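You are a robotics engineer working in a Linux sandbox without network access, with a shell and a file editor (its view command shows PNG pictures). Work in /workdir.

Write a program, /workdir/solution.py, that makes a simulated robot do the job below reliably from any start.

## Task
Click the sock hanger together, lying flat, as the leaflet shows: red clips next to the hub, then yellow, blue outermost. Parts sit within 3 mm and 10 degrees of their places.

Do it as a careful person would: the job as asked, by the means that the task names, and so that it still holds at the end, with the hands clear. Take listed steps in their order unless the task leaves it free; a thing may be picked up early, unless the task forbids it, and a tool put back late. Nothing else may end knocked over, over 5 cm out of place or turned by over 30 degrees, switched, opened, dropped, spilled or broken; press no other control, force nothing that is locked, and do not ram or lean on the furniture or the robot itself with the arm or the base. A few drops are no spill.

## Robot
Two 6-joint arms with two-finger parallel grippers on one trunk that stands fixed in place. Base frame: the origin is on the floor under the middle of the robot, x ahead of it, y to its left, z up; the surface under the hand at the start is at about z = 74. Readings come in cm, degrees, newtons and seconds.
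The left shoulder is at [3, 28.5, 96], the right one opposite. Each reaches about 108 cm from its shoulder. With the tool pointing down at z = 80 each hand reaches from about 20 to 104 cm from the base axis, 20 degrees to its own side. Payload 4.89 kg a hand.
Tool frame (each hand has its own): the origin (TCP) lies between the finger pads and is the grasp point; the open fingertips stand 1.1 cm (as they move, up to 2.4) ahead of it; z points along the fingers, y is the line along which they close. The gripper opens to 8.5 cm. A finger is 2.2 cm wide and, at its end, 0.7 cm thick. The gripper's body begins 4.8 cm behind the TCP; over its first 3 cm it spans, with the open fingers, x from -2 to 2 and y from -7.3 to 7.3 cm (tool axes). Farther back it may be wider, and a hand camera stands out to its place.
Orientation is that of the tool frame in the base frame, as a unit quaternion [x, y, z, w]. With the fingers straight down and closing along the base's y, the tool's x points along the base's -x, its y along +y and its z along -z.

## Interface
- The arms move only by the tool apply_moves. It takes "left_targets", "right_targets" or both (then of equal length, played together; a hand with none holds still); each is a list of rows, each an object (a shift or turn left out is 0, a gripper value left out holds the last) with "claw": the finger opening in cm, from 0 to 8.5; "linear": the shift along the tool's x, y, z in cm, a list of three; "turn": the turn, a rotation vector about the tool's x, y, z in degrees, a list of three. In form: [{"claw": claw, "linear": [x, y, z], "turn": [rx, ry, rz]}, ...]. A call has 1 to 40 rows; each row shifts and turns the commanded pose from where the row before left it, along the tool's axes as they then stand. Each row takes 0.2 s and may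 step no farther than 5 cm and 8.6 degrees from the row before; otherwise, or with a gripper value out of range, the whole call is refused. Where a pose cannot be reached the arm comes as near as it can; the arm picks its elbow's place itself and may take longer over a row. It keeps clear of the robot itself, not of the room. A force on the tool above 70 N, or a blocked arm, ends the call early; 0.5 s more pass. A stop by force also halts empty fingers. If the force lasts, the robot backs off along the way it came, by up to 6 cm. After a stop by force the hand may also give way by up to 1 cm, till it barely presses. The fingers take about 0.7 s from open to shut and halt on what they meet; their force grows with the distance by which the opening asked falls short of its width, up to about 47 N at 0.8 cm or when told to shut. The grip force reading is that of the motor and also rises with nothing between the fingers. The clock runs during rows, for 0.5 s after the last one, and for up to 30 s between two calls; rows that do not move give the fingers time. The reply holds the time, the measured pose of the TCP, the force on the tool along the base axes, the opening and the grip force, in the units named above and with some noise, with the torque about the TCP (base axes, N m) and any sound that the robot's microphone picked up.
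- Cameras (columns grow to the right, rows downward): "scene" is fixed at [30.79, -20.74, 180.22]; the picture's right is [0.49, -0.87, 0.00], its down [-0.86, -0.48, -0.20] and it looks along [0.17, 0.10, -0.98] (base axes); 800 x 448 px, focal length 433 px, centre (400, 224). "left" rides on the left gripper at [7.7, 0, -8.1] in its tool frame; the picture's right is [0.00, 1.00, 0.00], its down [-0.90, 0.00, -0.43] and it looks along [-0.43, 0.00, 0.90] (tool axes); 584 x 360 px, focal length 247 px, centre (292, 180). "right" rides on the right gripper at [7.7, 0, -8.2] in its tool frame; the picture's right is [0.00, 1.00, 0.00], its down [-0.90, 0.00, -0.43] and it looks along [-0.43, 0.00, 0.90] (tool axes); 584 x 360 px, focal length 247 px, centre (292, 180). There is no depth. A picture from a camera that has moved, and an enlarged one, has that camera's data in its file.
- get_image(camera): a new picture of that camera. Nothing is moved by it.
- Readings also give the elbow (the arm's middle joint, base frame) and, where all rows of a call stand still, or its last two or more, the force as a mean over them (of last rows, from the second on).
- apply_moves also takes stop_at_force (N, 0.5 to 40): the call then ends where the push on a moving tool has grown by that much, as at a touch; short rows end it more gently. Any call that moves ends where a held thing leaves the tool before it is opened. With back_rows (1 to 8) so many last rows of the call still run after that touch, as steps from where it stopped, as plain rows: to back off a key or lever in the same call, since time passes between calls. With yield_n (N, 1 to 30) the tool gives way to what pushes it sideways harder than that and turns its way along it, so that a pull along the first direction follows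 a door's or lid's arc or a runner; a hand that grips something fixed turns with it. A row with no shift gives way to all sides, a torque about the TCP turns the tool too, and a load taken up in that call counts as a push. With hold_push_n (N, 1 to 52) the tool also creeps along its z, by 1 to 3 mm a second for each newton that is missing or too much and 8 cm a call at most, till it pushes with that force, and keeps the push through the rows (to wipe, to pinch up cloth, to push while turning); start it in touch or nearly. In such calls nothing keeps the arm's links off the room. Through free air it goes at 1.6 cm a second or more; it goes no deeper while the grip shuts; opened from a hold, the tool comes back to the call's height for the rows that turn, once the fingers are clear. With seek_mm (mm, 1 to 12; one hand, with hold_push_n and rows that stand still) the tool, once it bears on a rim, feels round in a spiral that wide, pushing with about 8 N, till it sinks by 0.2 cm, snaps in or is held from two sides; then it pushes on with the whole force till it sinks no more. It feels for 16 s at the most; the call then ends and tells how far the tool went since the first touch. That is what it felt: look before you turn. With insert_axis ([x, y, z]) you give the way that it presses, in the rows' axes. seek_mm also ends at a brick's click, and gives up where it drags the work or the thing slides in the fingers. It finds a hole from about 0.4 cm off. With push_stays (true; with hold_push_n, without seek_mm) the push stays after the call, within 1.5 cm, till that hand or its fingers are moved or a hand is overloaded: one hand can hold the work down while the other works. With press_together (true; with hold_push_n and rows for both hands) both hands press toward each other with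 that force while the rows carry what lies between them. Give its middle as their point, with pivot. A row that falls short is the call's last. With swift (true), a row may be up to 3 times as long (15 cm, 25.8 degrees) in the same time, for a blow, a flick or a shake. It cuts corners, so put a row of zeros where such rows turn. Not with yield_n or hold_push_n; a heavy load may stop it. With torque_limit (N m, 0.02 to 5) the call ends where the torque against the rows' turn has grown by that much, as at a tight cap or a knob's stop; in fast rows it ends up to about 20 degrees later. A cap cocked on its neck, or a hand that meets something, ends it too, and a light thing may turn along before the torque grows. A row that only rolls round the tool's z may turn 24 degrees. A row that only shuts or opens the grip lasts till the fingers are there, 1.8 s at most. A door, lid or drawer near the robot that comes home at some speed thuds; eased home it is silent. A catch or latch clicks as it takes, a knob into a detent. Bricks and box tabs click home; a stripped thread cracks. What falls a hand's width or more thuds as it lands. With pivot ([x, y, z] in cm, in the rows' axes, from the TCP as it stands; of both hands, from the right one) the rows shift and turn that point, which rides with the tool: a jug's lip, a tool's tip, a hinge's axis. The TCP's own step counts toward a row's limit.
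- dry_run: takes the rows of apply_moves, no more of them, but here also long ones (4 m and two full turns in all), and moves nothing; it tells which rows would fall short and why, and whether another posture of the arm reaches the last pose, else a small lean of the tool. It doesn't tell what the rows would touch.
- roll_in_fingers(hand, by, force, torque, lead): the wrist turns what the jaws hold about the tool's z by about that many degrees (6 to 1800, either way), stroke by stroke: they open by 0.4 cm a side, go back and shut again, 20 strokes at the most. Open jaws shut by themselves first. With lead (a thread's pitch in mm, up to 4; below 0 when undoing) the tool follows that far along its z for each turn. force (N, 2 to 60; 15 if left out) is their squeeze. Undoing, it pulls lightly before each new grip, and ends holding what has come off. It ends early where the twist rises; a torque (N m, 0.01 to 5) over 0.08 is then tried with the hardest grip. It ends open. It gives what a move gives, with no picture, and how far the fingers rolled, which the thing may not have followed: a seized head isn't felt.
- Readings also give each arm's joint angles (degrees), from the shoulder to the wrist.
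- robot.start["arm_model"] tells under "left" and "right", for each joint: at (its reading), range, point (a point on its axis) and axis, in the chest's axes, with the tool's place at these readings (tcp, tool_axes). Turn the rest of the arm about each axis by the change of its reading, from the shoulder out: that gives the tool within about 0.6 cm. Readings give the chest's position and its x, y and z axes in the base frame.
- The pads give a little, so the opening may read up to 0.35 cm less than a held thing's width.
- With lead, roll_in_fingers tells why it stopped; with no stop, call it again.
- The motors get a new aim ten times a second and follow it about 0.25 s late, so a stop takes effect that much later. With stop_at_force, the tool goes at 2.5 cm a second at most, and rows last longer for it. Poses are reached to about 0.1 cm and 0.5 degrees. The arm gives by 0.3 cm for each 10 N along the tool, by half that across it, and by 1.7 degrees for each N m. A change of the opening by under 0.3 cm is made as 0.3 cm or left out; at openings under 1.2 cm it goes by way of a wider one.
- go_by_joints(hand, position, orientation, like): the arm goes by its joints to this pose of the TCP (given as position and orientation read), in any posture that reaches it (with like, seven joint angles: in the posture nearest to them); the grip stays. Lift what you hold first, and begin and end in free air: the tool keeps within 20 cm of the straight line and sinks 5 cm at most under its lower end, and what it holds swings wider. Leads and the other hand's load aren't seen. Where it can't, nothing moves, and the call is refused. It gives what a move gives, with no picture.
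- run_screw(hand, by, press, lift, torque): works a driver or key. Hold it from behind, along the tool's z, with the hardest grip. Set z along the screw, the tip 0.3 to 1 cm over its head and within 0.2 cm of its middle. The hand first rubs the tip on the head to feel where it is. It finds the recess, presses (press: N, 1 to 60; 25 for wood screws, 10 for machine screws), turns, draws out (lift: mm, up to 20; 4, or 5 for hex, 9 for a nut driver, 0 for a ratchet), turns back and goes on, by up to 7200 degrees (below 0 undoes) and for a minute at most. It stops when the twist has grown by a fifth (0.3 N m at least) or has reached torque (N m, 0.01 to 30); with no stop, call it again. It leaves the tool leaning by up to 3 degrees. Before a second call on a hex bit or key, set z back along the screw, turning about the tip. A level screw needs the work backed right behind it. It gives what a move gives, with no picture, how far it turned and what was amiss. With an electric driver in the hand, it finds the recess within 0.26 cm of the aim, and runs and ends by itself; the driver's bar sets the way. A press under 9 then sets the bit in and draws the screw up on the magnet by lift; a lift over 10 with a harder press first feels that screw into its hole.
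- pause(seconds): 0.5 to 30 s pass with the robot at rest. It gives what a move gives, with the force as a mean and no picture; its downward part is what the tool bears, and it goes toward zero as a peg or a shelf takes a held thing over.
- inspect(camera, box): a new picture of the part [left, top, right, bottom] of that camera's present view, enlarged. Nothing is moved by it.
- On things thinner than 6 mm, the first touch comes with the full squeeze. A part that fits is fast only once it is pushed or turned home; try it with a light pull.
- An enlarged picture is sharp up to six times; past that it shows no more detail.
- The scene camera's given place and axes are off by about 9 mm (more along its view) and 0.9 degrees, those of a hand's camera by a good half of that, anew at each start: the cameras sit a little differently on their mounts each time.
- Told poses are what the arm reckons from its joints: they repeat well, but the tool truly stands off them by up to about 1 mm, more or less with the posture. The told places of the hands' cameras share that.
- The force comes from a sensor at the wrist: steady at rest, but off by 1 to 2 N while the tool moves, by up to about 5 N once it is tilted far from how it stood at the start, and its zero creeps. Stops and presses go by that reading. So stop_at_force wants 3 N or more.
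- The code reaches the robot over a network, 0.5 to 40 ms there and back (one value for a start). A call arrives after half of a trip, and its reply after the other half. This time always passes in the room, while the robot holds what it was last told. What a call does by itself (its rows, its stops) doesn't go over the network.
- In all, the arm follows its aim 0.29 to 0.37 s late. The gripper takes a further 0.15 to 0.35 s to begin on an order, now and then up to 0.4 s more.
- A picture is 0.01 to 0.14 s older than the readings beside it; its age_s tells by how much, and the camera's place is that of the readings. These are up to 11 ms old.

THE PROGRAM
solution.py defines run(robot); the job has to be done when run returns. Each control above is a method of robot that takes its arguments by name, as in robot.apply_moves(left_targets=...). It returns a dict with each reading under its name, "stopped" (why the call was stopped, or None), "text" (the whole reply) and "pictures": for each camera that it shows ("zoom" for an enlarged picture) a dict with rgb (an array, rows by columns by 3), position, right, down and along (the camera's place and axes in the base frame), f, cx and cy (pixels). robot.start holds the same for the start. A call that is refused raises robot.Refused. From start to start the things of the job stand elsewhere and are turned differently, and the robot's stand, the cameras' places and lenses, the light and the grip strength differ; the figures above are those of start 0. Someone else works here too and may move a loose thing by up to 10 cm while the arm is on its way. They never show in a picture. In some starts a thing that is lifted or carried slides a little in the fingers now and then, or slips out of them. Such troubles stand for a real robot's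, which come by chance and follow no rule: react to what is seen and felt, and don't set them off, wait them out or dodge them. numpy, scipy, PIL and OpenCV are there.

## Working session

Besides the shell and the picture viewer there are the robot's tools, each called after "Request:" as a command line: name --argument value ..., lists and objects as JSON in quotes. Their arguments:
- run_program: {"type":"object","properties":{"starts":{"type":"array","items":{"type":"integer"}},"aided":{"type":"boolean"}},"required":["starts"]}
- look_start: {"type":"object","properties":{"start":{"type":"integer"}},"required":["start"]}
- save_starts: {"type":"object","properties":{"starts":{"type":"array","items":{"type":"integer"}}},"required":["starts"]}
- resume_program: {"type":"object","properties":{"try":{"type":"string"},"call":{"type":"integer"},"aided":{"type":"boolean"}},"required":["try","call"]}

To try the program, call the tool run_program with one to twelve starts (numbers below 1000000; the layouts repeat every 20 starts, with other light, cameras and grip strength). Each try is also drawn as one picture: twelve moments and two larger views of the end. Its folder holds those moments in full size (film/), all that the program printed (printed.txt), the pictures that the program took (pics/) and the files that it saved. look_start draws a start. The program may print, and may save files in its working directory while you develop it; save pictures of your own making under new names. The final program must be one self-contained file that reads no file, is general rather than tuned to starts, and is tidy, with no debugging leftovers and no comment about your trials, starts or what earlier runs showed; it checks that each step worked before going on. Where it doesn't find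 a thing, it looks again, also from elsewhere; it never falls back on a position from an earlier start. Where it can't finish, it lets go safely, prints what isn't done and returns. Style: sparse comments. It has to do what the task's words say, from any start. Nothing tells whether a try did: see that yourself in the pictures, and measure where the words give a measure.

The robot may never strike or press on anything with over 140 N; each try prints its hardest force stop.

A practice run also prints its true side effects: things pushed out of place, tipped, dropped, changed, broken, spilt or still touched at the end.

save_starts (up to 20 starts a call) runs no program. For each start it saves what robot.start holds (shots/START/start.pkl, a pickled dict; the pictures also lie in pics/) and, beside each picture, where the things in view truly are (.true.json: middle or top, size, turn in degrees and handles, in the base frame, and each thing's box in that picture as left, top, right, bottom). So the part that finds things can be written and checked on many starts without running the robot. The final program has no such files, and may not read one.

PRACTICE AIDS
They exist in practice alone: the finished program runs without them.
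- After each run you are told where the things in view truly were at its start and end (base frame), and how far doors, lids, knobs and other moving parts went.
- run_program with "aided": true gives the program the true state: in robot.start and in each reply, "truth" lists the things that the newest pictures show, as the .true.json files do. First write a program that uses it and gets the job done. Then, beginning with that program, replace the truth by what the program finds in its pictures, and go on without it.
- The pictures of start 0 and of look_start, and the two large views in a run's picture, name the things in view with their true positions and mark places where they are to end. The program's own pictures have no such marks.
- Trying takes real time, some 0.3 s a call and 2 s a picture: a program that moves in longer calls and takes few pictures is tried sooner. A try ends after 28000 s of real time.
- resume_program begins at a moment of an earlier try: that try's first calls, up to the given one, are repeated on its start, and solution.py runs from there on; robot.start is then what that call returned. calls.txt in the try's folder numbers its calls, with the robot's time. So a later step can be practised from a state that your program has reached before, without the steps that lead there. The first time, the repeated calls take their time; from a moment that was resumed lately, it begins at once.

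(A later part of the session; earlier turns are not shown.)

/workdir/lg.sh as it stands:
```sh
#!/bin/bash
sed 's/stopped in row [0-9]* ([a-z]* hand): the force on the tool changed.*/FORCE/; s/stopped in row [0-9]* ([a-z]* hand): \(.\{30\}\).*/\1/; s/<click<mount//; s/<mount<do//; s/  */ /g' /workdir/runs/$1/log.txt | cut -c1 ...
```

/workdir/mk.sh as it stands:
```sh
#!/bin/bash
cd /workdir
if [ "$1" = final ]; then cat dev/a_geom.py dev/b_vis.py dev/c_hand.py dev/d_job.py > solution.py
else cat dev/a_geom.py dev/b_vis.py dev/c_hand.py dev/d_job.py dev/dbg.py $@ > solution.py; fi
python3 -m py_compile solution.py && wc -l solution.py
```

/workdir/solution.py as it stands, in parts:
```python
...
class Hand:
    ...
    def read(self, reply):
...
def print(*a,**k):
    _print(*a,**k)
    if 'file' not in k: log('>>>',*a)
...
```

Request:
run_program --starts '[5,19,24,22,7,12,3,8]'

```text
start 5: the program ran to its end; ended at 1414 s after 712 calls; force stops 0; side effects: none; picture: runs/027_start5/film.png
truly, at the start (base frame, cm): hanger hub middle [65.9, 0.1, 75.0], turned -104.0 degrees; left hanger arm middle [60.8, 36.0, 75.2], turned 3.0 degrees; right hanger arm middle [60.7, 30.6, 75.2], turned 3.0 degrees; hanger hook middle [67.1, 25.1, 75.2], turned -87.0 degrees; hub cover middle [53.7, 24.5, 75.0], turned -87.0 degrees; red sock clip middle [67.5, -29.0, 75.1], turned -90.0 degrees; yellow sock clip middle [54.5, -39.4, 75.1], turned -90.0 degrees; blue sock clip middle [54.5, -34.2, 75.1], turned -90.0 degrees; red sock clip middle [67.5, -39.4, 75.1], turned -90.0 degrees; yellow sock clip middle [54.5, -29.0, 75.1], turned -90.0 degrees; blue sock clip middle [67.5, -34.2, 75.1], turned -90.0 degrees; grey clip tray middle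 [59.8, -34.2, 74.5], turned -90.0 degrees; grey arm tray middle [60.9, 30.1, 74.5], turned -87.0 degrees; sock hanger leaflet middle [86.2, -4.0, 87.3], turned -89.0 degrees
truly, at the end (base frame, cm): hanger hub middle [52.4, -5.5, 75.1], turned -91.0 degrees; left hanger arm middle [52.3, 3.9, 74.7], turned -91.0 degrees; right hanger arm middle [52.1, -14.9, 74.7], turned -90.0 degrees; hanger hook middle [59.3, -5.6, 74.7], turned -91.0 degrees; hub cover middle [52.4, -5.5, 76.0], turned -147.0 degrees; red sock clip middle [48.5, -12.6, 74.6], turned -90.0 degrees; yellow sock clip middle [48.7, 6.1, 74.6], turned -91.0 degrees; blue sock clip middle [48.7, 10.6, 74.6], turned -91.0 degrees; red sock clip middle [48.6, 1.6, 74.6], turned -90.0 degrees; yellow sock clip middle [48.5, -17.1, 74.6], turned -90.0 degrees; blue sock clip middle [48.4, -21.6, 74.6], turned -90.0 degrees; grey clip tray middle [59.8, -34.2, 74.5], turned -90.0 degrees; grey arm tray middle [60.9, 30.1, 74.5], turned -87.0 degrees
Trying again: the hub is not where it was
Trying again: the right arm slipped out
Trying again: the right arm had rolled over
Trying again: the left arm slipped out
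Trying again: the hook slipped out
Trying again: the cover slipped out
Trying again: the fingers did not get the cover
Trying again: the cover slipped out
Trying again: the fingers did not get the cover
Trying again: the fingers did not get the cover
Trying again: the cover had to be drawn clear
Trying again: the fingers did not get the cover
Trying again: the fingers did not get the cover
Trying again: the cover had to be drawn clear
Trying again: the fingers did not get the cover
Trying again: the red clip of the right arm slipped out
Trying again: the red clip of the left arm slipped out
Trying again: the red clip of the left arm needs another grip
Trying again: the yellow clip of the right arm slipped out
Trying again: the yellow clip of the right arm lies another way up
Trying again: the yellow clip of the right arm had rolled over
Trying again: the yellow clip of the right arm had rolled over
Trying again: the yellow clip of the right arm needs another grip
Trying again: the yellow clip of the left arm slipped out
Trying again: the yellow clip of the left arm had rolled over
The hanger is clicked together.

start 19: the program ran to its end; ended at 975 s after 519 calls; force stops 0; side effects: none; picture: runs/027_start19/film.png
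truly, at the start (base frame, cm): hanger hub middle [67.2, 5.4, 75.0], turned -76.0 degrees; left hanger arm middle [60.6, 45.6, 75.2], turned -3.0 degrees; right hanger arm middle [59.9, 40.2, 75.2], turned -3.0 degrees; hanger hook middle [65.7, 34.1, 75.2], turned -93.0 degrees; hub cover middle [55.2, 33.6, 75.0], turned 154.0 degrees; red sock clip middle [68.3, -17.8, 75.1], turned -89.0 degrees; yellow sock clip middle [55.6, -28.4, 75.1], turned -89.0 degrees; blue sock clip middle [55.4, -23.2, 75.1], turned -89.0 degrees; red sock clip middle [68.6, -28.1, 75.1], turned -89.0 degrees; yellow sock clip middle [55.3, -18.0, 75.1], turned -89.0 degrees; blue sock clip middle [68.4, -22.9, 75.1], turned -89.0 degrees; grey clip tray middle [60.7, -23.1, 74.5], turned -89.0 degrees; grey arm tray middle [60.0, 39.7, 74.5], turned -93.0 degrees; sock hanger leaflet middle [90.8, 8.5, 87.3], turned -77.0 degrees
truly, at the end (base frame, cm): hanger hub middle [63.6, 8.3, 75.1], turned -71.0 degrees; left hanger arm middle [60.3, 17.1, 74.7], turned -71.0 degrees; right hanger arm middle [66.5, -0.7, 74.7], turned -71.0 degrees; hanger hook middle [70.1, 10.5, 74.7], turned -71.0 degrees; hub cover middle [63.6, 8.3, 76.0], turned 66.0 degrees; red sock clip middle [62.3, 0.3, 74.6], turned -70.0 degrees; yellow sock clip middle [56.2, 18.0, 74.6], turned -71.0 degrees; blue sock clip middle [54.7, 22.2, 74.6], turned -71.0 degrees; red sock clip middle [57.7, 13.7, 74.6], turned -71.0 degrees; yellow sock clip middle [63.8, -4.0, 74.6], turned -71.0 degrees; blue sock clip middle [65.2, -8.2, 74.6], turned -71.0 degrees; grey arm tray middle [60.0, 39.7, 74.5], turned -93.0 degrees; grey clip tray middle [60.7, -23.1, 74.5], turned -89.0 degrees
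Trying again: the right arm slipped out
Trying again: the left arm slipped out
Trying again: the hook slipped out
Trying again: the cover slipped out
Trying again: the red clip of the right arm slipped out
Trying again: the red clip of the right arm had rolled over
Trying again: the red clip of the left arm slipped out
Trying again: the yellow clip of the left arm slipped out
Trying again: the yellow clip of the left arm had rolled over
Trying again: the yellow clip of the left arm had rolled over
Trying again: the yellow clip of the left arm had rolled over
Trying again: the blue clip of the right arm slipped out
Trying again: the blue clip of the right arm had rolled over
The hanger is clicked together.

start 24: the program ran to its end; ended at 1212 s after 632 calls; force stops 0; side effects: none; picture: runs/027_start24/film.png
truly, at the start (base frame, cm): hanger hub middle [63.5, 6.3, 75.0], turned -87.0 degrees; left hanger arm middle [65.5, 46.2, 75.2], turned -2.0 degrees; right hanger arm middle [65.0, 40.8, 75.2], turned -2.0 degrees; hanger hook middle [71.0, 34.8, 75.2], turned -92.0 degrees; hub cover middle [57.5, 35.2, 75.0], turned -92.0 degrees; red sock clip middle [69.7, -17.9, 75.1], turned -92.0 degrees; yellow sock clip middle [56.3, -27.7, 75.1], turned -92.0 degrees; blue sock clip middle [56.5, -22.5, 75.1], turned -92.0 degrees; red sock clip middle [69.3, -28.3, 75.1], turned -92.0 degrees; yellow sock clip middle [56.8, -17.3, 75.1], turned -92.0 degrees; blue sock clip middle [69.5, -23.1, 75.1], turned -92.0 degrees; grey clip tray middle [61.8, -22.7, 74.5], turned -92.0 degrees; grey arm tray middle [65.2, 40.2, 74.5], turned -92.0 degrees
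truly, at the end (base frame, cm): hanger hub middle [63.6, 7.1, 75.1], turned -87.0 degrees; left hanger arm middle [62.8, 16.4, 74.7], turned -87.0 degrees; right hanger arm middle [63.9, -2.3, 74.7], turned -87.0 degrees; hanger hook middle [70.5, 7.5, 74.7], turned -86.0 degrees; hub cover middle [63.6, 7.1, 76.0], turned -95.0 degrees; red sock clip middle [60.2, -0.3, 74.6], turned -86.0 degrees; yellow sock clip middle [60.5, -4.7, 74.6], turned -87.0 degrees; blue sock clip middle [60.7, -9.3, 74.6], turned -86.0 degrees; red sock clip middle [59.3, 13.9, 74.6], turned -87.0 degrees; yellow sock clip middle [59.1, 18.4, 74.6], turned -87.0 degrees; blue sock clip middle [58.8, 22.9, 74.6], turned -87.0 degrees; grey arm tray middle [65.2, 40.2, 74.5], turned -92.0 degrees
Trying again: the right arm slipped out
Trying again: the fingers did not get the right arm
Trying again: the fingers did not get the right arm
Trying again: the fingers did not get the right arm
Trying again: the fingers did not get the right arm
Trying again: the fingers did not get the right arm
Trying again: the fingers did not get the right arm
Trying again: the right arm had to be drawn clear
Trying again: the left arm slipped out
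Trying again: the hook slipped out
Trying again: the cover slipped out
Trying again: the red clip of the right arm slipped out
Trying again: the red clip of the left arm slipped out
Trying again: the red clip of the left arm is to be taken by its eye
Trying again: the red clip of the left arm is to be taken by its eye
Trying again: the red clip of the left arm is to be taken by its eye
Trying again: the red clip of the left arm needs another grip
Trying again: the yellow clip of the left arm slipped out
Trying again: the fingers did not get the yellow clip of the left arm
Trying again: the yellow clip of the left arm had rolled over
Trying again: the blue clip of the left arm slipped out
Trying again: the blue clip of the left arm had rolled over
Trying again: the blue clip of the left arm had rolled over
Trying again: the blue clip of the left arm needs another grip
The hanger is clicked together.

start 22: the program ran to its end; ended at 1222 s after 609 calls; force stops 0; side effects: none; picture: runs/027_start22/film.png
truly, at the start (base frame, cm): hanger hub middle [49.7, 11.0, 75.0], turned -77.0 degrees; left hanger arm middle [45.2, 45.7, 75.2], turned 2.0 degrees; right hanger arm middle [44.9, 40.3, 75.2], turned 2.0 degrees; hanger hook middle [51.3, 34.6, 75.2], turned -88.0 degrees; hub cover middle [37.8, 34.3, 75.0], turned -88.0 degrees; red sock clip middle [52.7, -19.3, 75.1], turned -93.0 degrees; yellow sock clip middle [39.2, -29.0, 75.1], turned -93.0 degrees; blue sock clip middle [39.5, -23.8, 75.1], turned -93.0 degrees; red sock clip middle [52.2, -29.7, 75.1], turned -93.0 degrees; yellow sock clip middle [39.7, -18.6, 75.1], turned -93.0 degrees; blue sock clip middle [52.5, -24.5, 75.1], turned -93.0 degrees; grey clip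 tray middle [44.7, -24.1, 74.5], turned -93.0 degrees; grey arm tray middle [45.2, 39.7, 74.5], turned -88.0 degrees; sock hanger leaflet middle [75.6, 6.3, 87.3], turned -81.0 degrees
truly, at the end (base frame, cm): hanger hub middle [47.0, 9.1, 75.1], turned -75.0 degrees; left hanger arm middle [44.2, 18.1, 74.7], turned -74.0 degrees; right hanger arm middle [49.1, 0.0, 74.7], turned -75.0 degrees; hanger hook middle [53.6, 10.9, 74.7], turned -75.0 degrees; hub cover middle [47.0, 9.1, 76.0], turned -132.0 degrees; red sock clip middle [45.0, 1.3, 74.6], turned -75.0 degrees; yellow sock clip middle [46.2, -3.0, 74.6], turned -76.0 degrees; blue sock clip middle [38.8, 23.5, 74.6], turned -74.0 degrees; red sock clip middle [41.3, 14.9, 74.6], turned -74.0 degrees; yellow sock clip middle [40.1, 19.2, 74.6], turned -74.0 degrees; blue sock clip middle [47.4, -7.4, 74.6], turned -75.0 degrees; grey arm tray middle [45.1, 39.7, 74.5], turned -88.0 degrees; grey clip tray middle [44.7, -24.1, 74.5], turned -93.0 degrees
Trying again: the right arm slipped out
Trying again: the left arm is not where it was
Trying again: the left arm slipped out
Trying again: the hook slipped out
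Trying again: the cover slipped out
Trying again: the red clip of the right arm slipped out
Trying again: the red clip of the right arm had rolled over
Trying again: the yellow clip of the right arm slipped out
Trying again: the fingers did not get the yellow clip of the right arm
Trying again: the fingers did not get the yellow clip of the right arm
Trying again: the fingers did not get the yellow clip of the right arm
Trying again: the fingers did not get the yellow clip of the right arm
Trying again: the fingers did not get the yellow clip of the right arm
Trying again: the fingers did not get the yellow clip of the right arm
Trying again: the yellow clip of the right arm had to be drawn clear
Trying again: the yellow clip of the left arm had rolled over
Trying again: the yellow clip of the left arm had rolled over
Trying again: the yellow clip of the left arm slipped out
Trying again: the yellow clip of the left arm had rolled over
Trying again: the yellow clip of the left arm had rolled over
The hanger is clicked together.

start 7: the program ran to its end; ended at 718 s after 380 calls; force stops 0; side effects: none; picture: runs/027_start7/film.png
truly, at the start (base frame, cm): hanger hub middle [46.9, 2.3, 75.0], turned -110.0 degrees; left hanger arm middle [45.3, 41.2, 75.2], turned -3.0 degrees; right hanger arm middle [44.7, 35.8, 75.2], turned -3.0 degrees; hanger hook middle [50.5, 29.6, 75.2], turned -93.0 degrees; hub cover middle [37.1, 30.4, 75.0], turned -93.0 degrees; red sock clip middle [55.8, -21.5, 75.1], turned -82.0 degrees; yellow sock clip middle [44.3, -33.6, 75.1], turned -82.0 degrees; blue sock clip middle [43.6, -28.4, 75.1], turned -82.0 degrees; red sock clip middle [57.2, -31.8, 75.1], turned -82.0 degrees; yellow sock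 clip middle [42.9, -23.3, 75.1], turned -82.0 degrees; blue sock clip middle [56.5, -26.7, 75.1], turned -82.0 degrees; sock hanger leaflet middle [71.3, 7.4, 87.3], turned -89.0 degrees; grey clip tray middle [48.8, -27.7, 74.5], turned -82.0 degrees; grey arm tray middle [44.8, 35.2, 74.5], turned -93.0 degrees
truly, at the end (base frame, cm): hanger hub middle [42.4, 5.6, 75.1], turned -89.0 degrees; left hanger arm middle [41.9, 15.0, 74.7], turned -89.0 degrees; right hanger arm middle [42.3, -3.8, 74.7], turned -89.0 degrees; hanger hook middle [49.2, 5.7, 74.7], turned -89.0 degrees; hub cover middle [42.4, 5.6, 76.0], turned 171.0 degrees; red sock clip middle [38.6, -1.6, 74.6], turned -88.0 degrees; yellow sock clip middle [38.7, -6.1, 74.6], turned -89.0 degrees; blue sock clip middle [38.2, 21.6, 74.6], turned -89.0 degrees; red sock clip middle [38.4, 12.6, 74.6], turned -89.0 degrees; yellow sock clip middle [38.3, 17.1, 74.6], turned -89.0 degrees; blue sock clip middle [38.8, -10.6, 74.6], turned -89.0 degrees; grey arm tray middle [44.8, 35.2, 74.5], turned -93.0 degrees; grey clip tray middle [48.8, -27.7, 74.5], turned -82.0 degrees
Trying again: the hub is not where it was
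Trying again: the left arm slipped out
Trying again: the hub is not where it was
Trying again: the hub is not where it was
The hanger is clicked together.

start 12: the program ran to its end; ended at 710 s after 402 calls; force stops 0; side effects: none; picture: runs/027_start12/film.png
truly, at the start (base frame, cm): hanger hub middle [61.6, 0.7, 75.0], turned -77.0 degrees; left hanger arm middle [55.1, 35.6, 75.2], turned -1.0 degrees; right hanger arm middle [54.6, 30.2, 75.2], turned -1.0 degrees; hanger hook middle [60.6, 24.3, 75.2], turned -91.0 degrees; hub cover middle [47.2, 24.6, 75.0], turned -91.0 degrees; red sock clip middle [64.2, -27.1, 75.1], turned -85.0 degrees; yellow sock clip middle [52.1, -38.5, 75.1], turned -85.0 degrees; blue sock clip middle [51.6, -33.3, 75.1], turned -85.0 degrees; red sock clip middle [65.0, -37.4, 75.1], turned -85.0 degrees; yellow sock clip middle [51.2, -28.1, 75.1], turned -85.0 degrees; blue sock clip middle [64.6, -32.3, 75.1], turned -85.0 degrees; grey clip tray middle [56.9, -32.9, 74.5], turned -85.0 degrees; grey arm tray middle [54.8, 29.7, 74.5], turned -91.0 degrees
truly, at the end (base frame, cm): hanger hub middle [62.3, 0.4, 75.1], turned -77.0 degrees; left hanger arm middle [59.8, 9.5, 74.7], turned -76.0 degrees; right hanger arm middle [64.2, -8.8, 74.7], turned -77.0 degrees; hanger hook middle [68.9, 2.0, 74.7], turned -76.0 degrees; hub cover middle [62.3, 0.4, 76.0], turned -111.0 degrees; red sock clip middle [60.1, -7.4, 74.6], turned -77.0 degrees; yellow sock clip middle [55.8, 10.8, 74.6], turned -77.0 degrees; blue sock clip middle [54.7, 15.2, 74.7], turned -77.0 degrees; red sock clip middle [56.9, 6.4, 74.6], turned -76.0 degrees; yellow sock clip middle [61.1, -11.7, 74.6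], turned -77.0 degrees; blue sock clip middle [62.2, -16.2, 74.6], turned -77.0 degrees; grey clip tray middle [56.9, -32.9, 74.5], turned -85.0 degrees; grey arm tray middle [54.8, 29.7, 74.5], turned -91.0 degrees
Trying again: the fingers did not get the hook
Trying again: the red clip of the right arm needs another grip
Trying again: the red clip of the left arm needs another grip
Trying again: the yellow clip of the right arm is to be taken by its eye
Trying again: the yellow clip of the left arm is to be taken by its eye
Trying again: the yellow clip of the left arm is to be taken by its eye
Trying again: the blue clip of the right arm is to be taken by its eye
Trying again: the blue clip of the left arm is to be taken by its eye
The hanger is clicked together.

start 3: the program ran to its end; ended at 705 s after 380 calls; force stops 0; side effects: none; picture: runs/027_start3/film.png
truly, at the start (base frame, cm): hanger hub middle [56.1, 5.8, 75.0], turned -95.0 degrees; left hanger arm middle [51.7, 46.0, 75.2], turned 0.0 degrees; right hanger arm middle [51.3, 40.6, 75.2], turned 0.0 degrees; hanger hook middle [57.4, 34.7, 75.2], turned -90.0 degrees; hub cover middle [44.0, 34.8, 75.0], turned -90.0 degrees; red sock clip middle [59.2, -17.3, 75.1], turned -91.0 degrees; yellow sock clip middle [46.1, -27.4, 75.1], turned -91.0 degrees; blue sock clip middle [46.1, -22.2, 75.1], turned -91.0 degrees; red sock clip middle [59.0, -27.7, 75.1], turned -91.0 degrees; yellow sock clip middle [46.2, -17.0, 75.1], turned -91.0 degrees; blue sock clip middle [59.1, -22.5, 75.1], turned -91.0 degrees; grey clip tray middle [51.4, -22.3, 74.5], turned -91.0 degrees; grey arm tray middle [51.5, 40.0, 74.5], turned -90.0 degrees; sock hanger leaflet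 middle [82.7, 3.5, 87.3], turned -91.0 degrees
truly, at the end (base frame, cm): hanger hub middle [56.5, 6.7, 75.1], turned -120.0 degrees; left hanger arm middle [61.0, 14.9, 74.7], turned -121.0 degrees; right hanger arm middle [51.5, -1.3, 74.7], turned -120.0 degrees; hanger hook middle [62.4, 3.2, 74.7], turned -120.0 degrees; hub cover middle [56.5, 6.7, 76.0], turned -122.0 degrees; red sock clip middle [49.5, 2.5, 74.6], turned -120.0 degrees; yellow sock clip middle [59.0, 18.7, 74.6], turned -121.0 degrees; blue sock clip middle [45.0, -5.2, 74.6], turned -120.0 degrees; red sock clip middle [56.8, 14.8, 74.6], turned -121.0 degrees; yellow sock clip middle [47.3, -1.4, 74.6], turned -120.0 degrees; blue sock clip middle [61.3, 22.6, 74.6], turned -121.0 degrees; grey arm tray middle [51.5, 40.0, 74.5], turned -90.0 degrees; grey clip tray middle [51.4, -22.3, 74.5], turned -91.0 degrees
Trying again: the right arm SABOTAGE rolled -72
Trying again: the right arm SABOTAGE rolled -72
Trying again: the right arm SABOTAGE rolled -72
Trying again: the right arm SABOTAGE rolled -72
Trying again: the left arm SABOTAGE rolled -72
Trying again: the left arm SABOTAGE rolled -72
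Trying again: the left arm SABOTAGE rolled -72
Trying again: the left arm SABOTAGE rolled -72
The hanger is clicked together.

start 8: the program ran to its end; ended at 482 s after 273 calls; force stops 0; side effects: none; picture: runs/027_start8/film.png
truly, at the start (base frame, cm): hanger hub middle [60.7, -8.9, 75.0], turned -95.0 degrees; left hanger arm middle [55.9, 31.3, 75.2], turned 5.0 degrees; right hanger arm middle [56.0, 25.9, 75.2], turned 5.0 degrees; hanger hook middle [63.2, 19.9, 75.2], turned 88.0 degrees; hub cover middle [49.2, 19.5, 75.0], turned -85.0 degrees; red sock clip middle [63.9, -34.0, 75.1], turned -92.0 degrees; yellow sock clip middle [50.6, -44.0, 75.1], turned -92.0 degrees; blue sock clip middle [50.7, -38.8, 75.1], turned -92.0 degrees; red sock clip middle [63.6, -44.4, 75.1], turned -92.0 degrees; yellow sock clip middle [50.9, -33.6, 75.1], turned -92.0 degrees; blue sock clip middle [63.7, -39.2, 75.1], turned -92.0 degrees; grey clip tray middle [56.0, -39.0, 74.5], turned -92.0 degrees; grey arm tray middle [56.3, 25.3, 74.5], turned -85.0 degrees; sock hanger leaflet middle [86.0, -0.9, 87.3], turned -84.0 degrees
truly, at the end (base frame, cm): hanger hub middle [58.2, -7.2, 75.1], turned -96.0 degrees; left hanger arm middle [59.0, 2.2, 74.7], turned -96.0 degrees; right hanger arm middle [57.0, -16.5, 74.7], turned -96.0 degrees; hanger hook middle [65.1, -7.9, 74.7], turned -96.0 degrees; hub cover middle [58.2, -7.2, 76.0], turned 175.0 degrees; red sock clip middle [53.6, -13.8, 74.6], turned -96.0 degrees; yellow sock clip middle [53.2, -18.3, 74.6], turned -96.0 degrees; blue sock clip middle [52.7, -22.8, 74.6], turned -96.0 degrees; red sock clip middle [55.1, 0.3, 74.6], turned -96.0 degrees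; yellow sock clip middle [55.6, 4.7, 74.6], turned -95.0 degrees; blue sock clip middle [56.0, 9.2, 74.6], turned -95.0 degrees; grey clip tray middle [56.0, -39.0, 74.5], turned -92.0 degrees; grey arm tray middle [56.3, 25.3, 74.5], turned -85.0 degrees
The hanger is clicked together.
```

```bash
cd /workdir && W=170 ./lg.sh 027_start5 | awk '/SABOTAGE dropped cover/{f=1} f{print} /MOUNTED cover/{exit}' | grep -v "travel<\|park<" | head -120
```

```text
SABOTAGE dropped cover at 0.87
 t499 l let_go<keep_hold<thread [59.23 1.31 80.03] yaw 6 miss [0. 0. 0.] F [-0.5 0.9 -0.9] w 6.53 
 t501 l move<let_go<keep_hold [59.25 1.32 85.96] yaw 6 miss [ 0.02 0.01 -0.07] F [-1.4 0.8 -1.2] w 6.53 
>>> Trying again: the cover slipped out
 ov233 recognise joined score 0.81 n 1182 moved [-0.14 0.07 -0.30 | -0.1 -0.1 -0.4] at [55.13 -1.71 73.98] yaw -95.7 tilt 0.1
 ov234 recognise joined score 0.43 n 1233 moved [0.32 -0.63 -0.33 | 2.4 -2.8 1.1] at [55.1 -1.65 73.96] yaw 85.8 tilt 3.7
 ov235 recognise joined score 0.32 n 1204 moved [0.44 -0.59 -0.30 | 1.2 -1.1 0.2] at [54.83 -4.03 73.99] yaw 84.9 tilt 1.6
 ov236 recognise cover score 0.96 n 121 moved [0.22 -0.10 -0.08 | 6.4 6.9 175.8] at [59.72 1.65 74.17] yaw 176.0 tilt 6.1
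 ov237 measure cover score 0.65 n 99 moved [-0.03 -0.18 0.00 | 0.0 -0.1 -3.0] at [59.51 1.69 74.45] yaw -97.0 tilt 0.1
 ov238 measure cover score 0.53 n 107 moved [-0.09 0.09 -0.00 | -0.1 -0.0 0.0] at [59.79 1.74 73.94] yaw -94.0 tilt 0.1
 ov239 measure cover score 0.98 n 109 moved [-0.03 -0.01 -0.01 | -0.1 -0.0 -3.0] at [59.68 1.68 74.23] yaw -97.0 tilt 6.2
 t531 l move<pick<click [60.03 2.01 78.38] yaw -7 miss [0.04 0.01 0.01] F [-0.7 0.7 -0.4] w 6.78 
 t534 l feel<pick<click [59.89 1.81 76.69] yaw -7 miss [ 0.04 -0.04 0.21] F [1.4 0.4 4.3] w 6.85 
 t536 l grip<pick<click [60.1 1.81 77.59] yaw -7 miss [ 0.25 -0.04 1.11] F [-0.4 1.9 23.5] w 0.0 
 ov240 pick held cover score 0.99 n 87 moved [0.11 0.12 -0.01 | -0.1 0.0 0.0]
 t539 l let_go<pick<click [60.1 1.82 77.63] yaw -7 miss [0. 0.01 0.04] F [-0.6 1.5 -0.3] w 6.4 
 t541 l move<let_go<pick [59.93 1.95 82.47] yaw -7 miss [-0.28 0.02 -1.11] F [-1. 0.8 -1.3] w 6.4 
 ov241 measure cover score 0.51 n 100 moved [0.04 -0.11 0.00 | 0.0 -0.1 3.0] at [59.56 1.66 74.45] yaw -94.0 tilt 0.1
 ov242 measure cover score 0.53 n 108 moved [-0.08 0.22 -0.00 | -0.0 0.0 3.0] at [59.9 1.73 73.95] yaw -94.0 tilt 0.0
 ov243 measure cover score 0.95 n 112 moved [0.01 0.09 0.00 | -0.1 0.0 -3.0] at [59.77 1.66 74.23] yaw -100.0 tilt 6.2
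>>> Trying again: the fingers did not get the cover
 ov244 measure cover score 0.49 n 95 moved [0.02 -0.17 -0.00 | -0.0 -0.0 3.0] at [59.61 1.59 74.45] yaw -67.0 tilt 0.0
 ov245 measure cover score 0.47 n 101 moved [-0.04 0.16 0.00 | -0.0 -0.0 -3.0] at [59.9 1.75 73.95] yaw -73.0 tilt 0.0
 ov246 measure cover score 0.98 n 102 moved [0.01 -0.00 -0.02 | 0.0 -0.0 -3.0] at [59.76 1.65 74.22] yaw -73.0 tilt 6.1
 t546 l move<pick<click [60.09 1.95 78.36] yaw 17 miss [ 0.02 -0.01 -0.01] F [-0.6 0.4 -0.5] w 6.78 
 t548 l feel<pick<click [60. 1.79 76.67] yaw 17 miss [ 0.07 -0.03 0.19] F [0.3 0.1 4.3] w 6.85 
 t550 l grip<pick<click [60.11 1.69 77.05] yaw 17 miss [ 0.18 -0.13 0.57] F [-0.6 -1.1 12.3] w 5.15 
 ov247 pick held cover score 0.89 n 83 moved [0.25 0.15 0.15 | 3.7 -6.1 -0.0]
 t551 l move<carry<thread [59.96 1.46 79.56] yaw 15 miss [-0.23 3.97 -1. ] F [-0.4 0.6 -1.4] w 0.0 the held thing left the tool; 
 t553 l let_go<keep_hold<carry [59.96 1.45 79.53] yaw 15 miss [ 0. -0.01 -0.03] F [-0.4 0.4 -0.7] w 6.14 
 t555 l move<let_go<keep_hold [60.07 1.5 85.53] yaw 15 miss [-0.01 -0.05 -0.02] F [-1.2 0.1 -1. ] w 6.14 
>>> Trying again: the cover slipped out
 ov248 recognise joined score 0.81 n 1164 moved [0.01 0.03 -0.28 | -0.1 -0.1 0.3] at [55.1 -1.69 74.01] yaw -97.1 tilt 0.1
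 ov249 recognise joined score 0.43 n 1220 moved [0.43 -0.55 -0.24 | 1.9 2.4 -0.9] at [55.03 -1.72 74.04] yaw 81.7 tilt 3.1
 ov250 recognise joined score 0.36 n 1171 moved [-1.78 -0.41 -0.21 | 5.1 -0.2 -1.9] at [54.86 -1.65 74.08] yaw 80.7 tilt 5.1
 ov251 recognise cover score 0.93 n 120 moved [0.05 0.01 -0.07 | -6.5 -5.8 -177.8] at [59.8 2.01 74.17] yaw -178.0 tilt 5.6
 ov252 measure cover score 0.61 n 103 moved [0.00 -0.17 -0.00 | -0.1 -0.0 -3.0] at [59.61 2. 74.44] yaw -91.0 tilt 0.1
 ov253 measure cover score 0.43 n 109 moved [-0.05 0.12 0.00 | -0.0 -0.0 3.0] at [59.9 2.06 73.95] yaw -85.0 tilt 0.1
 ov254 measure cover score 0.97 n 109 moved [-0.00 0.01 -0.01 | -0.0 -0.0 -3.0] at [59.79 2.01 74.2 ] yaw -91.0 tilt 5.7
 t585 l move<pick<click [60.05 2.26 78.36] yaw -1 miss [-0.04 -0.03 0. ] F [-0.6 0.3 0.1] w 6.85 
 t588 l feel<pick<click [59.95 2.03 76.7 ] yaw -1 miss [ 0. -0.14 0.23] F [-2.1 0.8 5.6] w 6.88 
 t591 l grip<pick<click [60.18 1.96 77.55] yaw -1 miss [ 0.23 -0.21 1.08] F [-0.6 -1.2 22.5] w 0.0 
 ov255 pick held cover score 0.17 n 88 moved [0.06 -0.03 0.00 | -0.0 -0.0 0.0]
 t594 l let_go<pick<click [60.17 1.96 77.58] yaw -1 miss [-0.01 0. 0.03] F [-0.8 0.2 -0.9] w 6.4 
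 t596 l move<let_go<pick [60.07 2.19 82.44] yaw -1 miss [-0.22 0.12 -1.1 ] F [-0.3 0.6 -0.8] w 6.4 
 ov256 measure cover score 0.60 n 86 moved [1.01 -0.38 0.00 | 0.1 -0.1 3.0] at [59.39 1.01 74.45] yaw -88.0 tilt 0.1
 ov257 measure cover score 0.51 n 95 moved [0.90 0.02 -0.00 | -0.1 0.0 3.0] at [59.79 1.11 73.94] yaw -88.0 tilt 0.1
 ov258 measure cover score 0.96 n 94 moved [1.00 -0.16 -0.09 | -0.7 -0.1 0.0] at [59.61 1.01 74.2 ] yaw -91.0 tilt 6.3
>>> Trying again: the fingers did not get the cover
 ov259 measure cover score 0.57 n 84 moved [0.02 -0.18 0.00 | -0.0 -0.0 0.0] at [59.44 0.91 74.45] yaw -61.0 tilt 0.0
 ov260 measure cover score 0.40 n 83 moved [0.03 0.10 0.00 | -0.0 0.0 -3.0] at [59.69 1.04 73.95] yaw -64.0 tilt 0.0
 ov261 measure cover score 0.97 n 89 moved [0.02 0.00 -0.03 | 0.0 -0.1 3.0] at [59.6 1. 74.21] yaw -58.0 tilt 6.3
 t601 l move<pick<click [59.92 1.3 78.32] yaw 32 miss [-0.02 0.01 -0.06] F [-1. 0.6 -0.3] w 6.78 
 t603 l feel<pick<click [59.81 1.13 77.06] yaw 32 miss [ 0.03 -0.03 0.57] F [-0.6 0.8 0.5] w 6.78 FORCE
 t604 l let_go<pick<click [59.83 1.12 77.12] yaw 32 miss [ 0.02 -0.01 0.06] F [-0.6 0.5 1.9] w 6.4 
 t606 l move<let_go<pick [59.9 1.27 83.02] yaw 32 miss [-0.03 0.03 -0.03] F [-0.4 0.1 -0.2] w 6.4 
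 ov262 measure cover score 0.57 n 82 moved [0.08 -0.17 0.00 | -0.0 -0.0 0.0] at [59.49 0.84 74.45] yaw -58.0 tilt 0.0
 ov263 measure cover score 0.37 n 83 moved [0.07 0.19 0.00 | -0.0 0.0 -3.0] at [59.79 1.04 73.95] yaw -61.0 tilt 0.0
 ov264 measure cover score 0.94 n 90 moved [0.07 0.06 -0.03 | 0.1 -0.1 -3.0] at [59.67 0.97 74.2 ] yaw -61.0 tilt 6.3
>>> Trying again: the fingers did not get the cover
 ov265 measure cover score 0.69 n 89 moved [0.02 -0.20 0.00 | 0.0 0.1 3.0] at [59.68 0.77 74.45] yaw 2.0 tilt 0.1
 ov266 measure cover score 0.63 n 87 moved [0.04 0.06 -0.00 | -0.1 -0.0 -3.0] at [59.7 1.02 73.94] yaw -4.0 tilt 0.1
 ov267 measure cover score 0.99 n 91 moved [0.01 -0.01 -0.05 | 0.0 -0.1 0.0] at [59.67 0.95 74.19] yaw -1.0 tilt 6.2
 t612 l move<draw_clear<pick [59.67 1.01 78.74] yaw 89 miss [-0.03 0.05 0. ] F [-0.5 0.4 0.2] w 0.0 
 t614 l feel<draw_clear<pick [59.69 0.99 77.73] yaw 89 miss [-0.01 0.03 1.99] F [-1.1 0.6 1.4] w 0.0 FORCE
 t617 l draw_clear<pick<click [61.89 2.92 77.45] yaw 89 miss [-0.1 0. -0.28] F [-1.7 0. 2.4] w 0.0 
 t619 l move<draw_clear<pick [61.9 2.91 83.36] yaw 89 miss [ 0.01 -0.01 -0.09] F [-1.2 1.1 -0.7] w 0.0 
>>> Trying again: the cover had to be drawn clear
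 ov268 recognise joined score 0.81 n 1163 moved [-0.26 0.18 -0.30 | -0.1 -0.1 -0.3] at [54.86 -1.88 73.99] yaw -102.0 tilt 0.1
 ov269 recognise joined score 0.43 n 1206 moved [-0.38 -0.52 -0.32 | 2.6 0.3 -0.4] at [54.81 -1.88 73.97] yaw 77.9 tilt 2.6
 ov270 recognise joined score 0.34 n 1201 moved [0.85 -0.43 -0.15 | 6.0 0.2 -0.4] at [54.47 -3.16 74.14] yaw 77.9 tilt 6.0
 ov271 recognise cover score 0.96 n 121 moved [0.24 -0.00 -0.07 | 7.0 6.3 175.8] at [59.74 1. 74.17] yaw 176.0 tilt 6.1
 ov272 measure cover score 0.69 n 95 moved [-0.00 -0.17 -0.00 | -0.0 -0.1 -3.0] at [59.55 1.01 74.45] yaw -97.0 tilt 0.1
 ov273 measure cover score 0.45 n 106 moved [-0.08 0.14 0.00 | -0.0 0.0 -3.0] at [59.86 1.07 73.95] yaw -97.0 tilt 0.0
 ov274 measure cover score 0.98 n 108 moved [-0.00 -0.01 -0.01 | -0.1 -0.0 -3.0] at [59.71 1. 74.22] yaw -97.0 tilt 6.2
 t651 l move<pick<click [59.99 1.24 78.36] yaw -7 miss [-0.06 -0.05 -0.02] F [-1.4 0.9 -0.2] w 6.78 
 t653 l feel<pick<click [59.96 1.11 76.71] yaw -7 miss [ 0.07 -0.04 0.22] F [-1.2 1.7 5.3] w 6.85 
 t656 l grip<pick<click [60.1 0.98 77.54] yaw -7 miss [ 0.21 -0.17 1.05] F [-0.3 -1.2 21.7] w 0.0 
 ov275 pick held cover score 0.16 n 88 moved [-0.04 0.02 -0.00 | -0.0 0.0 0.0]
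 t658 l let_go<pick<click [60.09 0.97 77.47] yaw -7 miss [-0.01 -0.01 -0.07] F [-1.2 0.3 -0.5] w 6.43 
 t660 l move<let_go<pick [60.04 1.23 82.44] yaw -7 miss [-0.18 0.13 -1.09] F [-0.1 0.8 -0.3] w 6.43 
 ov276 measure cover score 0.66 n 85 moved [1.05 -0.27 0.00 | -0.0 -0.0 -3.0] at [ 5.930e+01 -1.000e-02 7.445e+01] yaw -100.0 tilt 0.1
 ov277 measure cover score 0.53 n 83 moved [0.97 0.15 -0.00 | -0.1 -0.0 -3.0] at [5.973e+01 2.000e-02 7.395e+01] yaw -100.0 tilt 0.1
 ov278 measure cover score 0.94 n 85 moved [1.04 -0.05 -0.13 | -0.9 1.6 3.0] at [ 5.952e+01 -3.000e-02 7.420e+01] yaw -94.1 tilt 6.0
>>> Trying again: the fingers did not get the cover
 ov279 measure cover score 0.60 n 84 moved [-0.10 -0.22 -0.00 | -0.1 0.0 -0.0] at [ 5.927e+01 -3.000e-02 7.448e+01] yaw -64.1 tilt 0.1
 ov280 measure cover score 0.43 n 74 moved [-0.12 0.13 -0.00 | -0.0 -0.0 3.0] at [59.58 0.13 73.99] yaw -61.1 tilt 0.0
 ov281 measure cover score 0.94 n 81 moved [-0.10 -0.04 0.01 | 0.1 -0.1 0.0] at [5.944e+01 5.000e-02 7.424e+01] yaw -64.1 tilt 5.9
 t676 r move<pick<click [59.78 0.25 78.41] yaw 26 miss [-0.04 0.04 0. ] F [-0.4 -0.1 0.5] w 6.85 
 t679 r feel<pick<click [59.63 0.23 76.97] yaw 26 miss [-0.01 0.09 0.45] F [-0.2 -0.9 1.4] w 6.85 FORCE
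 t680 r let_go<pick<click [59.68 0.25 77.05] yaw 26 miss [0.05 0.02 0.08] F [-1.9 0. 4.2] w 6.43 
 t682 r move<let_go<pick [59.79 0.24 82.95] yaw 26 miss [ 0.02 -0.04 -0.01] F [-0.4 0.1 -0.5] w 6.43 
 ov282 measure cover score 0.53 n 83 moved [0.05 -0.17 0.00 | -0.1 0.0 3.0] at [59.3 -0.08 74.49] yaw -61.1 tilt 0.1
 ov283 measure cover score 0.37 n 75 moved [0.04 0.20 0.00 | -0.0 -0.0 0.0] at [59.63 0.09 73.99] yaw -64.1 tilt 0.0
 ov284 measure cover score 0.93 n 85 moved [0.04 0.06 -0.02 | -0.2 -1.2 -0.0] at [5.950e+01 3.000e-02 7.424e+01] yaw -64.0 tilt 6.2
>>> Trying again: the fingers did not get the cover
 ov285 recognise joined score 0.80 n 1188 moved [-0.15 0.10 -0.30 | -0.1 -0.1 -0.9] at [54.35 -2.41 73.98] yaw -106.8 tilt 0.1
 ov286 recognise joined score 0.42 n 1210 moved [0.02 -0.54 -0.38 | 3.5 -1.7 -0.0] at [54.32 -2.35 73.9 ] yaw 74.1 tilt 3.8
 ov287 recognise joined score 0.33 n 1214 moved [-1.10 -0.50 -0.33 | 2.2 2.2 -2.0] at [53.22 -5.92 73.95] yaw 72.1 tilt 3.2
 ov288 recognise cover score 0.92 n 96 moved [-0.09 0.11 0.05 | 7.0 5.3 177.8] at [59.66 -0.14 74.29] yaw 178.0 tilt 5.6
 ov289 recognise clip score 0.96 n 290 moved [-0.38 -0.21 0.04 | 0.9 -0.8 0.9] at [ 71.12 -29.62 74.29] yaw -89.1 tilt 1.2
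 ov290 recognise clip score 0.92 n 290 moved [-0.48 -0.17 0.14 | 1.0 -0.8 10.8] at [ 57.94 -29.53 74.38] yaw -89.2 tilt 1.3
 ov291 recognise clip score 0.94 n 290 moved [-0.36 -0.19 0.05 | 1.0 -0.8 1.0] at [ 71.14 -34.89 74.29] yaw -89.0 tilt 1.2
 ov292 recognise clip score 0.36 n 179 moved [0.63 -6.41 -0.02 | -2.1 0.9 174.6] at [ 64.33 -39.95 74.27] yaw 94.6 tilt 1.5
 ov293 recognise clip score 0.96 n 303 moved [0.03 -0.09 0.09 | 0.7 -0.3 0.1] at [ 57.73 -39.53 74.38] yaw -89.9 tilt 0.8
 ov294 recognise clip score 0.96 n 304 moved [0.05 -0.09 0.07 | 0.6 0.2 0.0] at [ 57.73 -34.3 74.36] yaw -90.0 tilt 0.6
 ov295 recognise clip score 0.93 n 291 moved [0.03 0.09 0.13 | 0.7 -0.2 0.2] at [ 70.66 -39.53 74.42] yaw -89.8 tilt 0.7
survey lost []
 ov296 measure cover score 0.49 n 112 moved [-0.13 -0.29 -0.00 | -0.0 -0.0 3.0] at [59.53 0.08 74.48] yaw -119.0 tilt 0.0
 ov297 measure cover score 0.51 n 111 moved [-0.11 -0.18 -0.00 | -0.0 -0.1 -3.0] at [5.962e+01 1.000e-02 7.398e+01] yaw -125.0 tilt 0.1
 ov298 measure cover score 0.95 n 114 moved [-0.05 -0.28 0.06 | -0.4 -0.3 0.0] at [5.950e+01 1.000e-02 7.428e+01] yaw -122.0 tilt 6.1
 t725 r move<draw_clear<pick [5.960e+01 2.000e-02 7.876e+01] yaw -32 miss [ 0.06 -0.01 -0.01] F [-0.4 0.2 -0.1] w 0.0 
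 t727 r feel<draw_clear<pick [5.959e+01 6.000e-02 7.779e+01] yaw -32 miss [0.05 0.03 2.02] F [-0.3 0.1 1. ] w 0.0 FORCE
 t730 r draw_clear<pick<click [61.85 2.03 77.46] yaw -32 miss [-0.04 0.04 -0.33] F [-1.2 -0.2 1.1] w 0.0 
 t732 r move<draw_clear<pick [61.8 1.97 83.38] yaw -32 miss [-0.05 -0.06 -0.08] F [-0.3 0.2 -0.5] w 0.0 
>>> Trying again: the cover had to be drawn clear
 ov299 recognise joined score 0.80 n 1164 moved [-0.03 0.11 -0.29 | -0.1 -0.1 1.0] at [54.37 -2.37 74. ] yaw -107.0 tilt 0.1
 ov300 recognise joined score 0.41 n 1216 moved [0.24 -0.56 -0.37 | 2.7 -1.2 1.7] at [54.35 -2.33 73.92] yaw 73.7 tilt 3.0
 ov301 recognise joined score 0.31 n 1201 moved [1.88 -0.23 0.12 | 2.9 -3.9 3.1] at [55.3 1.59 74.4 ] yaw 75.1 tilt 4.9
 ov302 recognise cover score 0.95 n 121 moved [0.19 0.03 -0.06 | -3.2 5.0 4.0] at [5.969e+01 3.000e-02 7.419e+01] yaw 4.0 tilt 6.0
```

View /workdir/runs/027_start5/film.png

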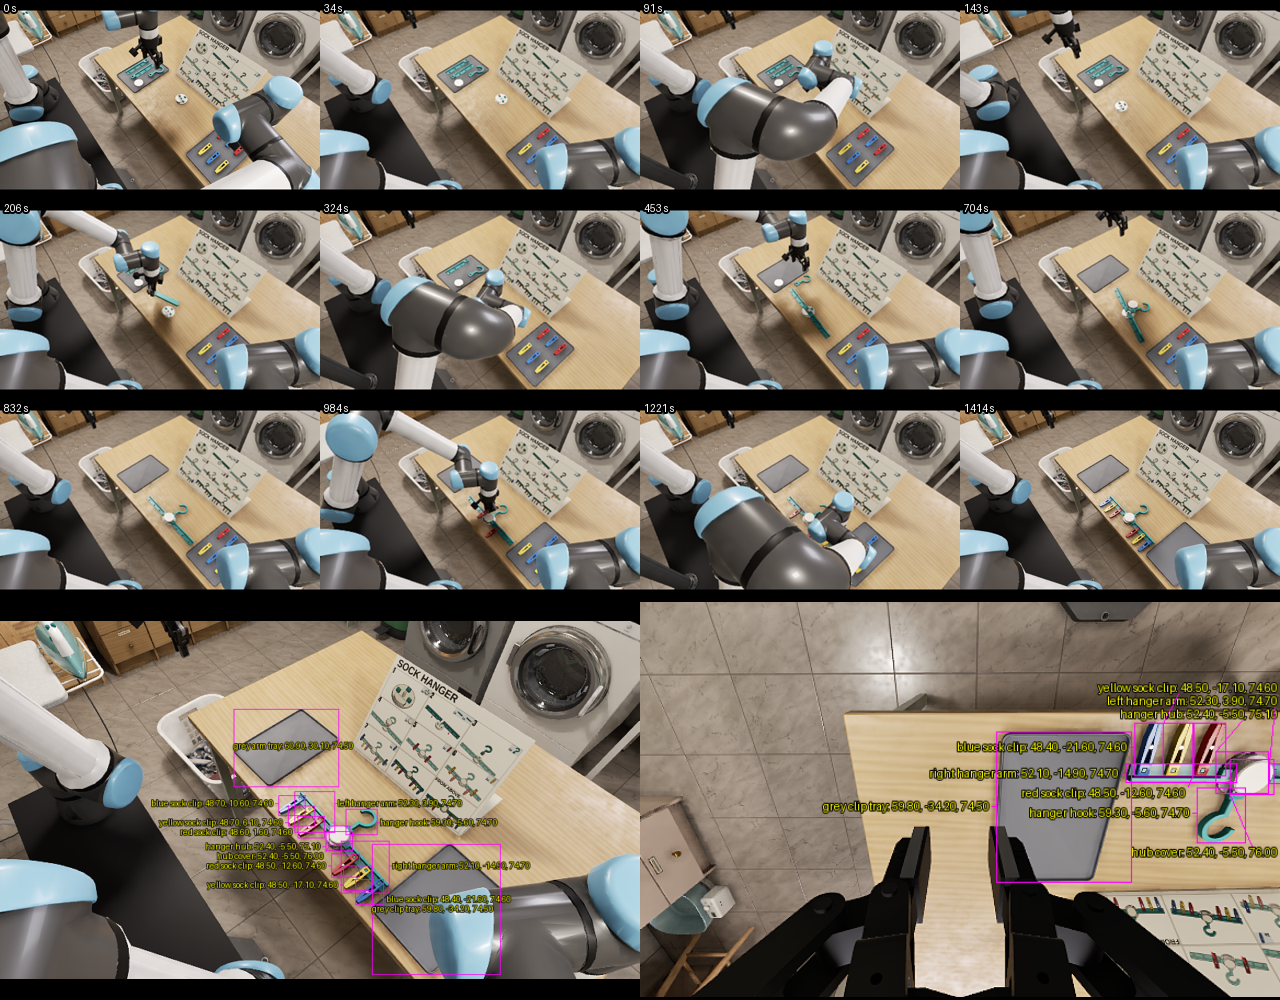

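```bash
cd /workdir && cp -r dev /tmp/dev_after_027 && ./mk.sh final && cp solution.py /tmp/solution_final_v2.py && python3 - <<'E'
import ast,re,collections
src=open('/workdir/solution.py').read()
t=ast.parse(src)
names=collections.Counter(re.findall(r'[A-Za-z_][A-Za-z_0-9]*',src))
defs=[n.name for n in ast.walk(t) if isinstance(n,(ast.FunctionDef,ast.ClassDef))]
print('defined once only:',[d for d in defs if names[d]<2])
tops=[x.id for n in t.body if isinstance(n,ast.Assign) for x in n.targets if isinstance(x,ast.Name)]
print('unused constants:',[d for d in tops if names[d]<2])
attrs={n.attr for n in ast.walk(t) if isinstance(n,ast.Attribute) and isinstance(n.ctx,ast.Store)}
loads={n.attr for n in ast.walk(t) if isinstance(n,ast.Attribute) and isinstance(n.ctx,ast.Load)}
print('attrs never read:',attrs-loads)
for f in ast.walk(t):
    if isinstance(f,ast.FunctionDef):
        st={n.id for n in ast.walk(f) if isinstance(n,ast.Name) and isinstance(n.ctx,ast.Store)}|{a.arg for a in f.args.args}
        ld={n.id for n in ast.walk(f) if isinstance(n,ast.Name) and isinstance(n.ctx,ast.Load)}
        u=st-ld-{'_','self'}
        if u: print('unused in',f.name,u)
print('max line',max(map(len,src.splitlines())))
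E
grep -nE "open\(|pickle|imwrite|truth|import os|trial|start [0-9]|earlier|TODO|debug" solution.py; grep -n "#" solution.py
```

```text
1294 solution.py
defined once only: ['run']
unused constants: []
attrs never read: set()
max line 131
74:# ---------------------------------------------------------------- shapes of the parts
246:# ---------------------------------------------------------------- seeing
249:# How far a fit may shift (cm) and turn (rad) a part from where it is expected.
501:# ---------------------------------------------------------------- moving
639:# ---------------------------------------------------------------- the job
645:OFFERED = -130  # the roll at which an arm that lay on its back goes from hand to hand
647:# Ways to take a part, the best first; the very first is close enough to the eye to press with. A part that has
648:# rolled about its length is taken as it is lying, and turned back as far as the roll for leaving it.
681:        self.lift = 2 + 0.37 * self.shape.radius  # carried so high, it catches on nothing if it droops in the fingers
787:    # ------------------------------------------------------------ finding
812:        # The leaflet leans back from where the bare table ends behind the hub.
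907:            if part.kind == 'clip':  # it looks much the same from beneath, but would then hover or be sunk
923:    # ------------------------------------------------------------ getting ready
995:    # ------------------------------------------------------------ handling
1092:        if (rest @ inv(held))[2, 0] < -0.7:  # the camera would be underneath
1110:                # The wrist keeps clear of the table and the leaflet when the tool leans sideways.
1140:    # ------------------------------------------------------------ clicking
1160:        if part.lost:  # the hanger may have moved with it
```

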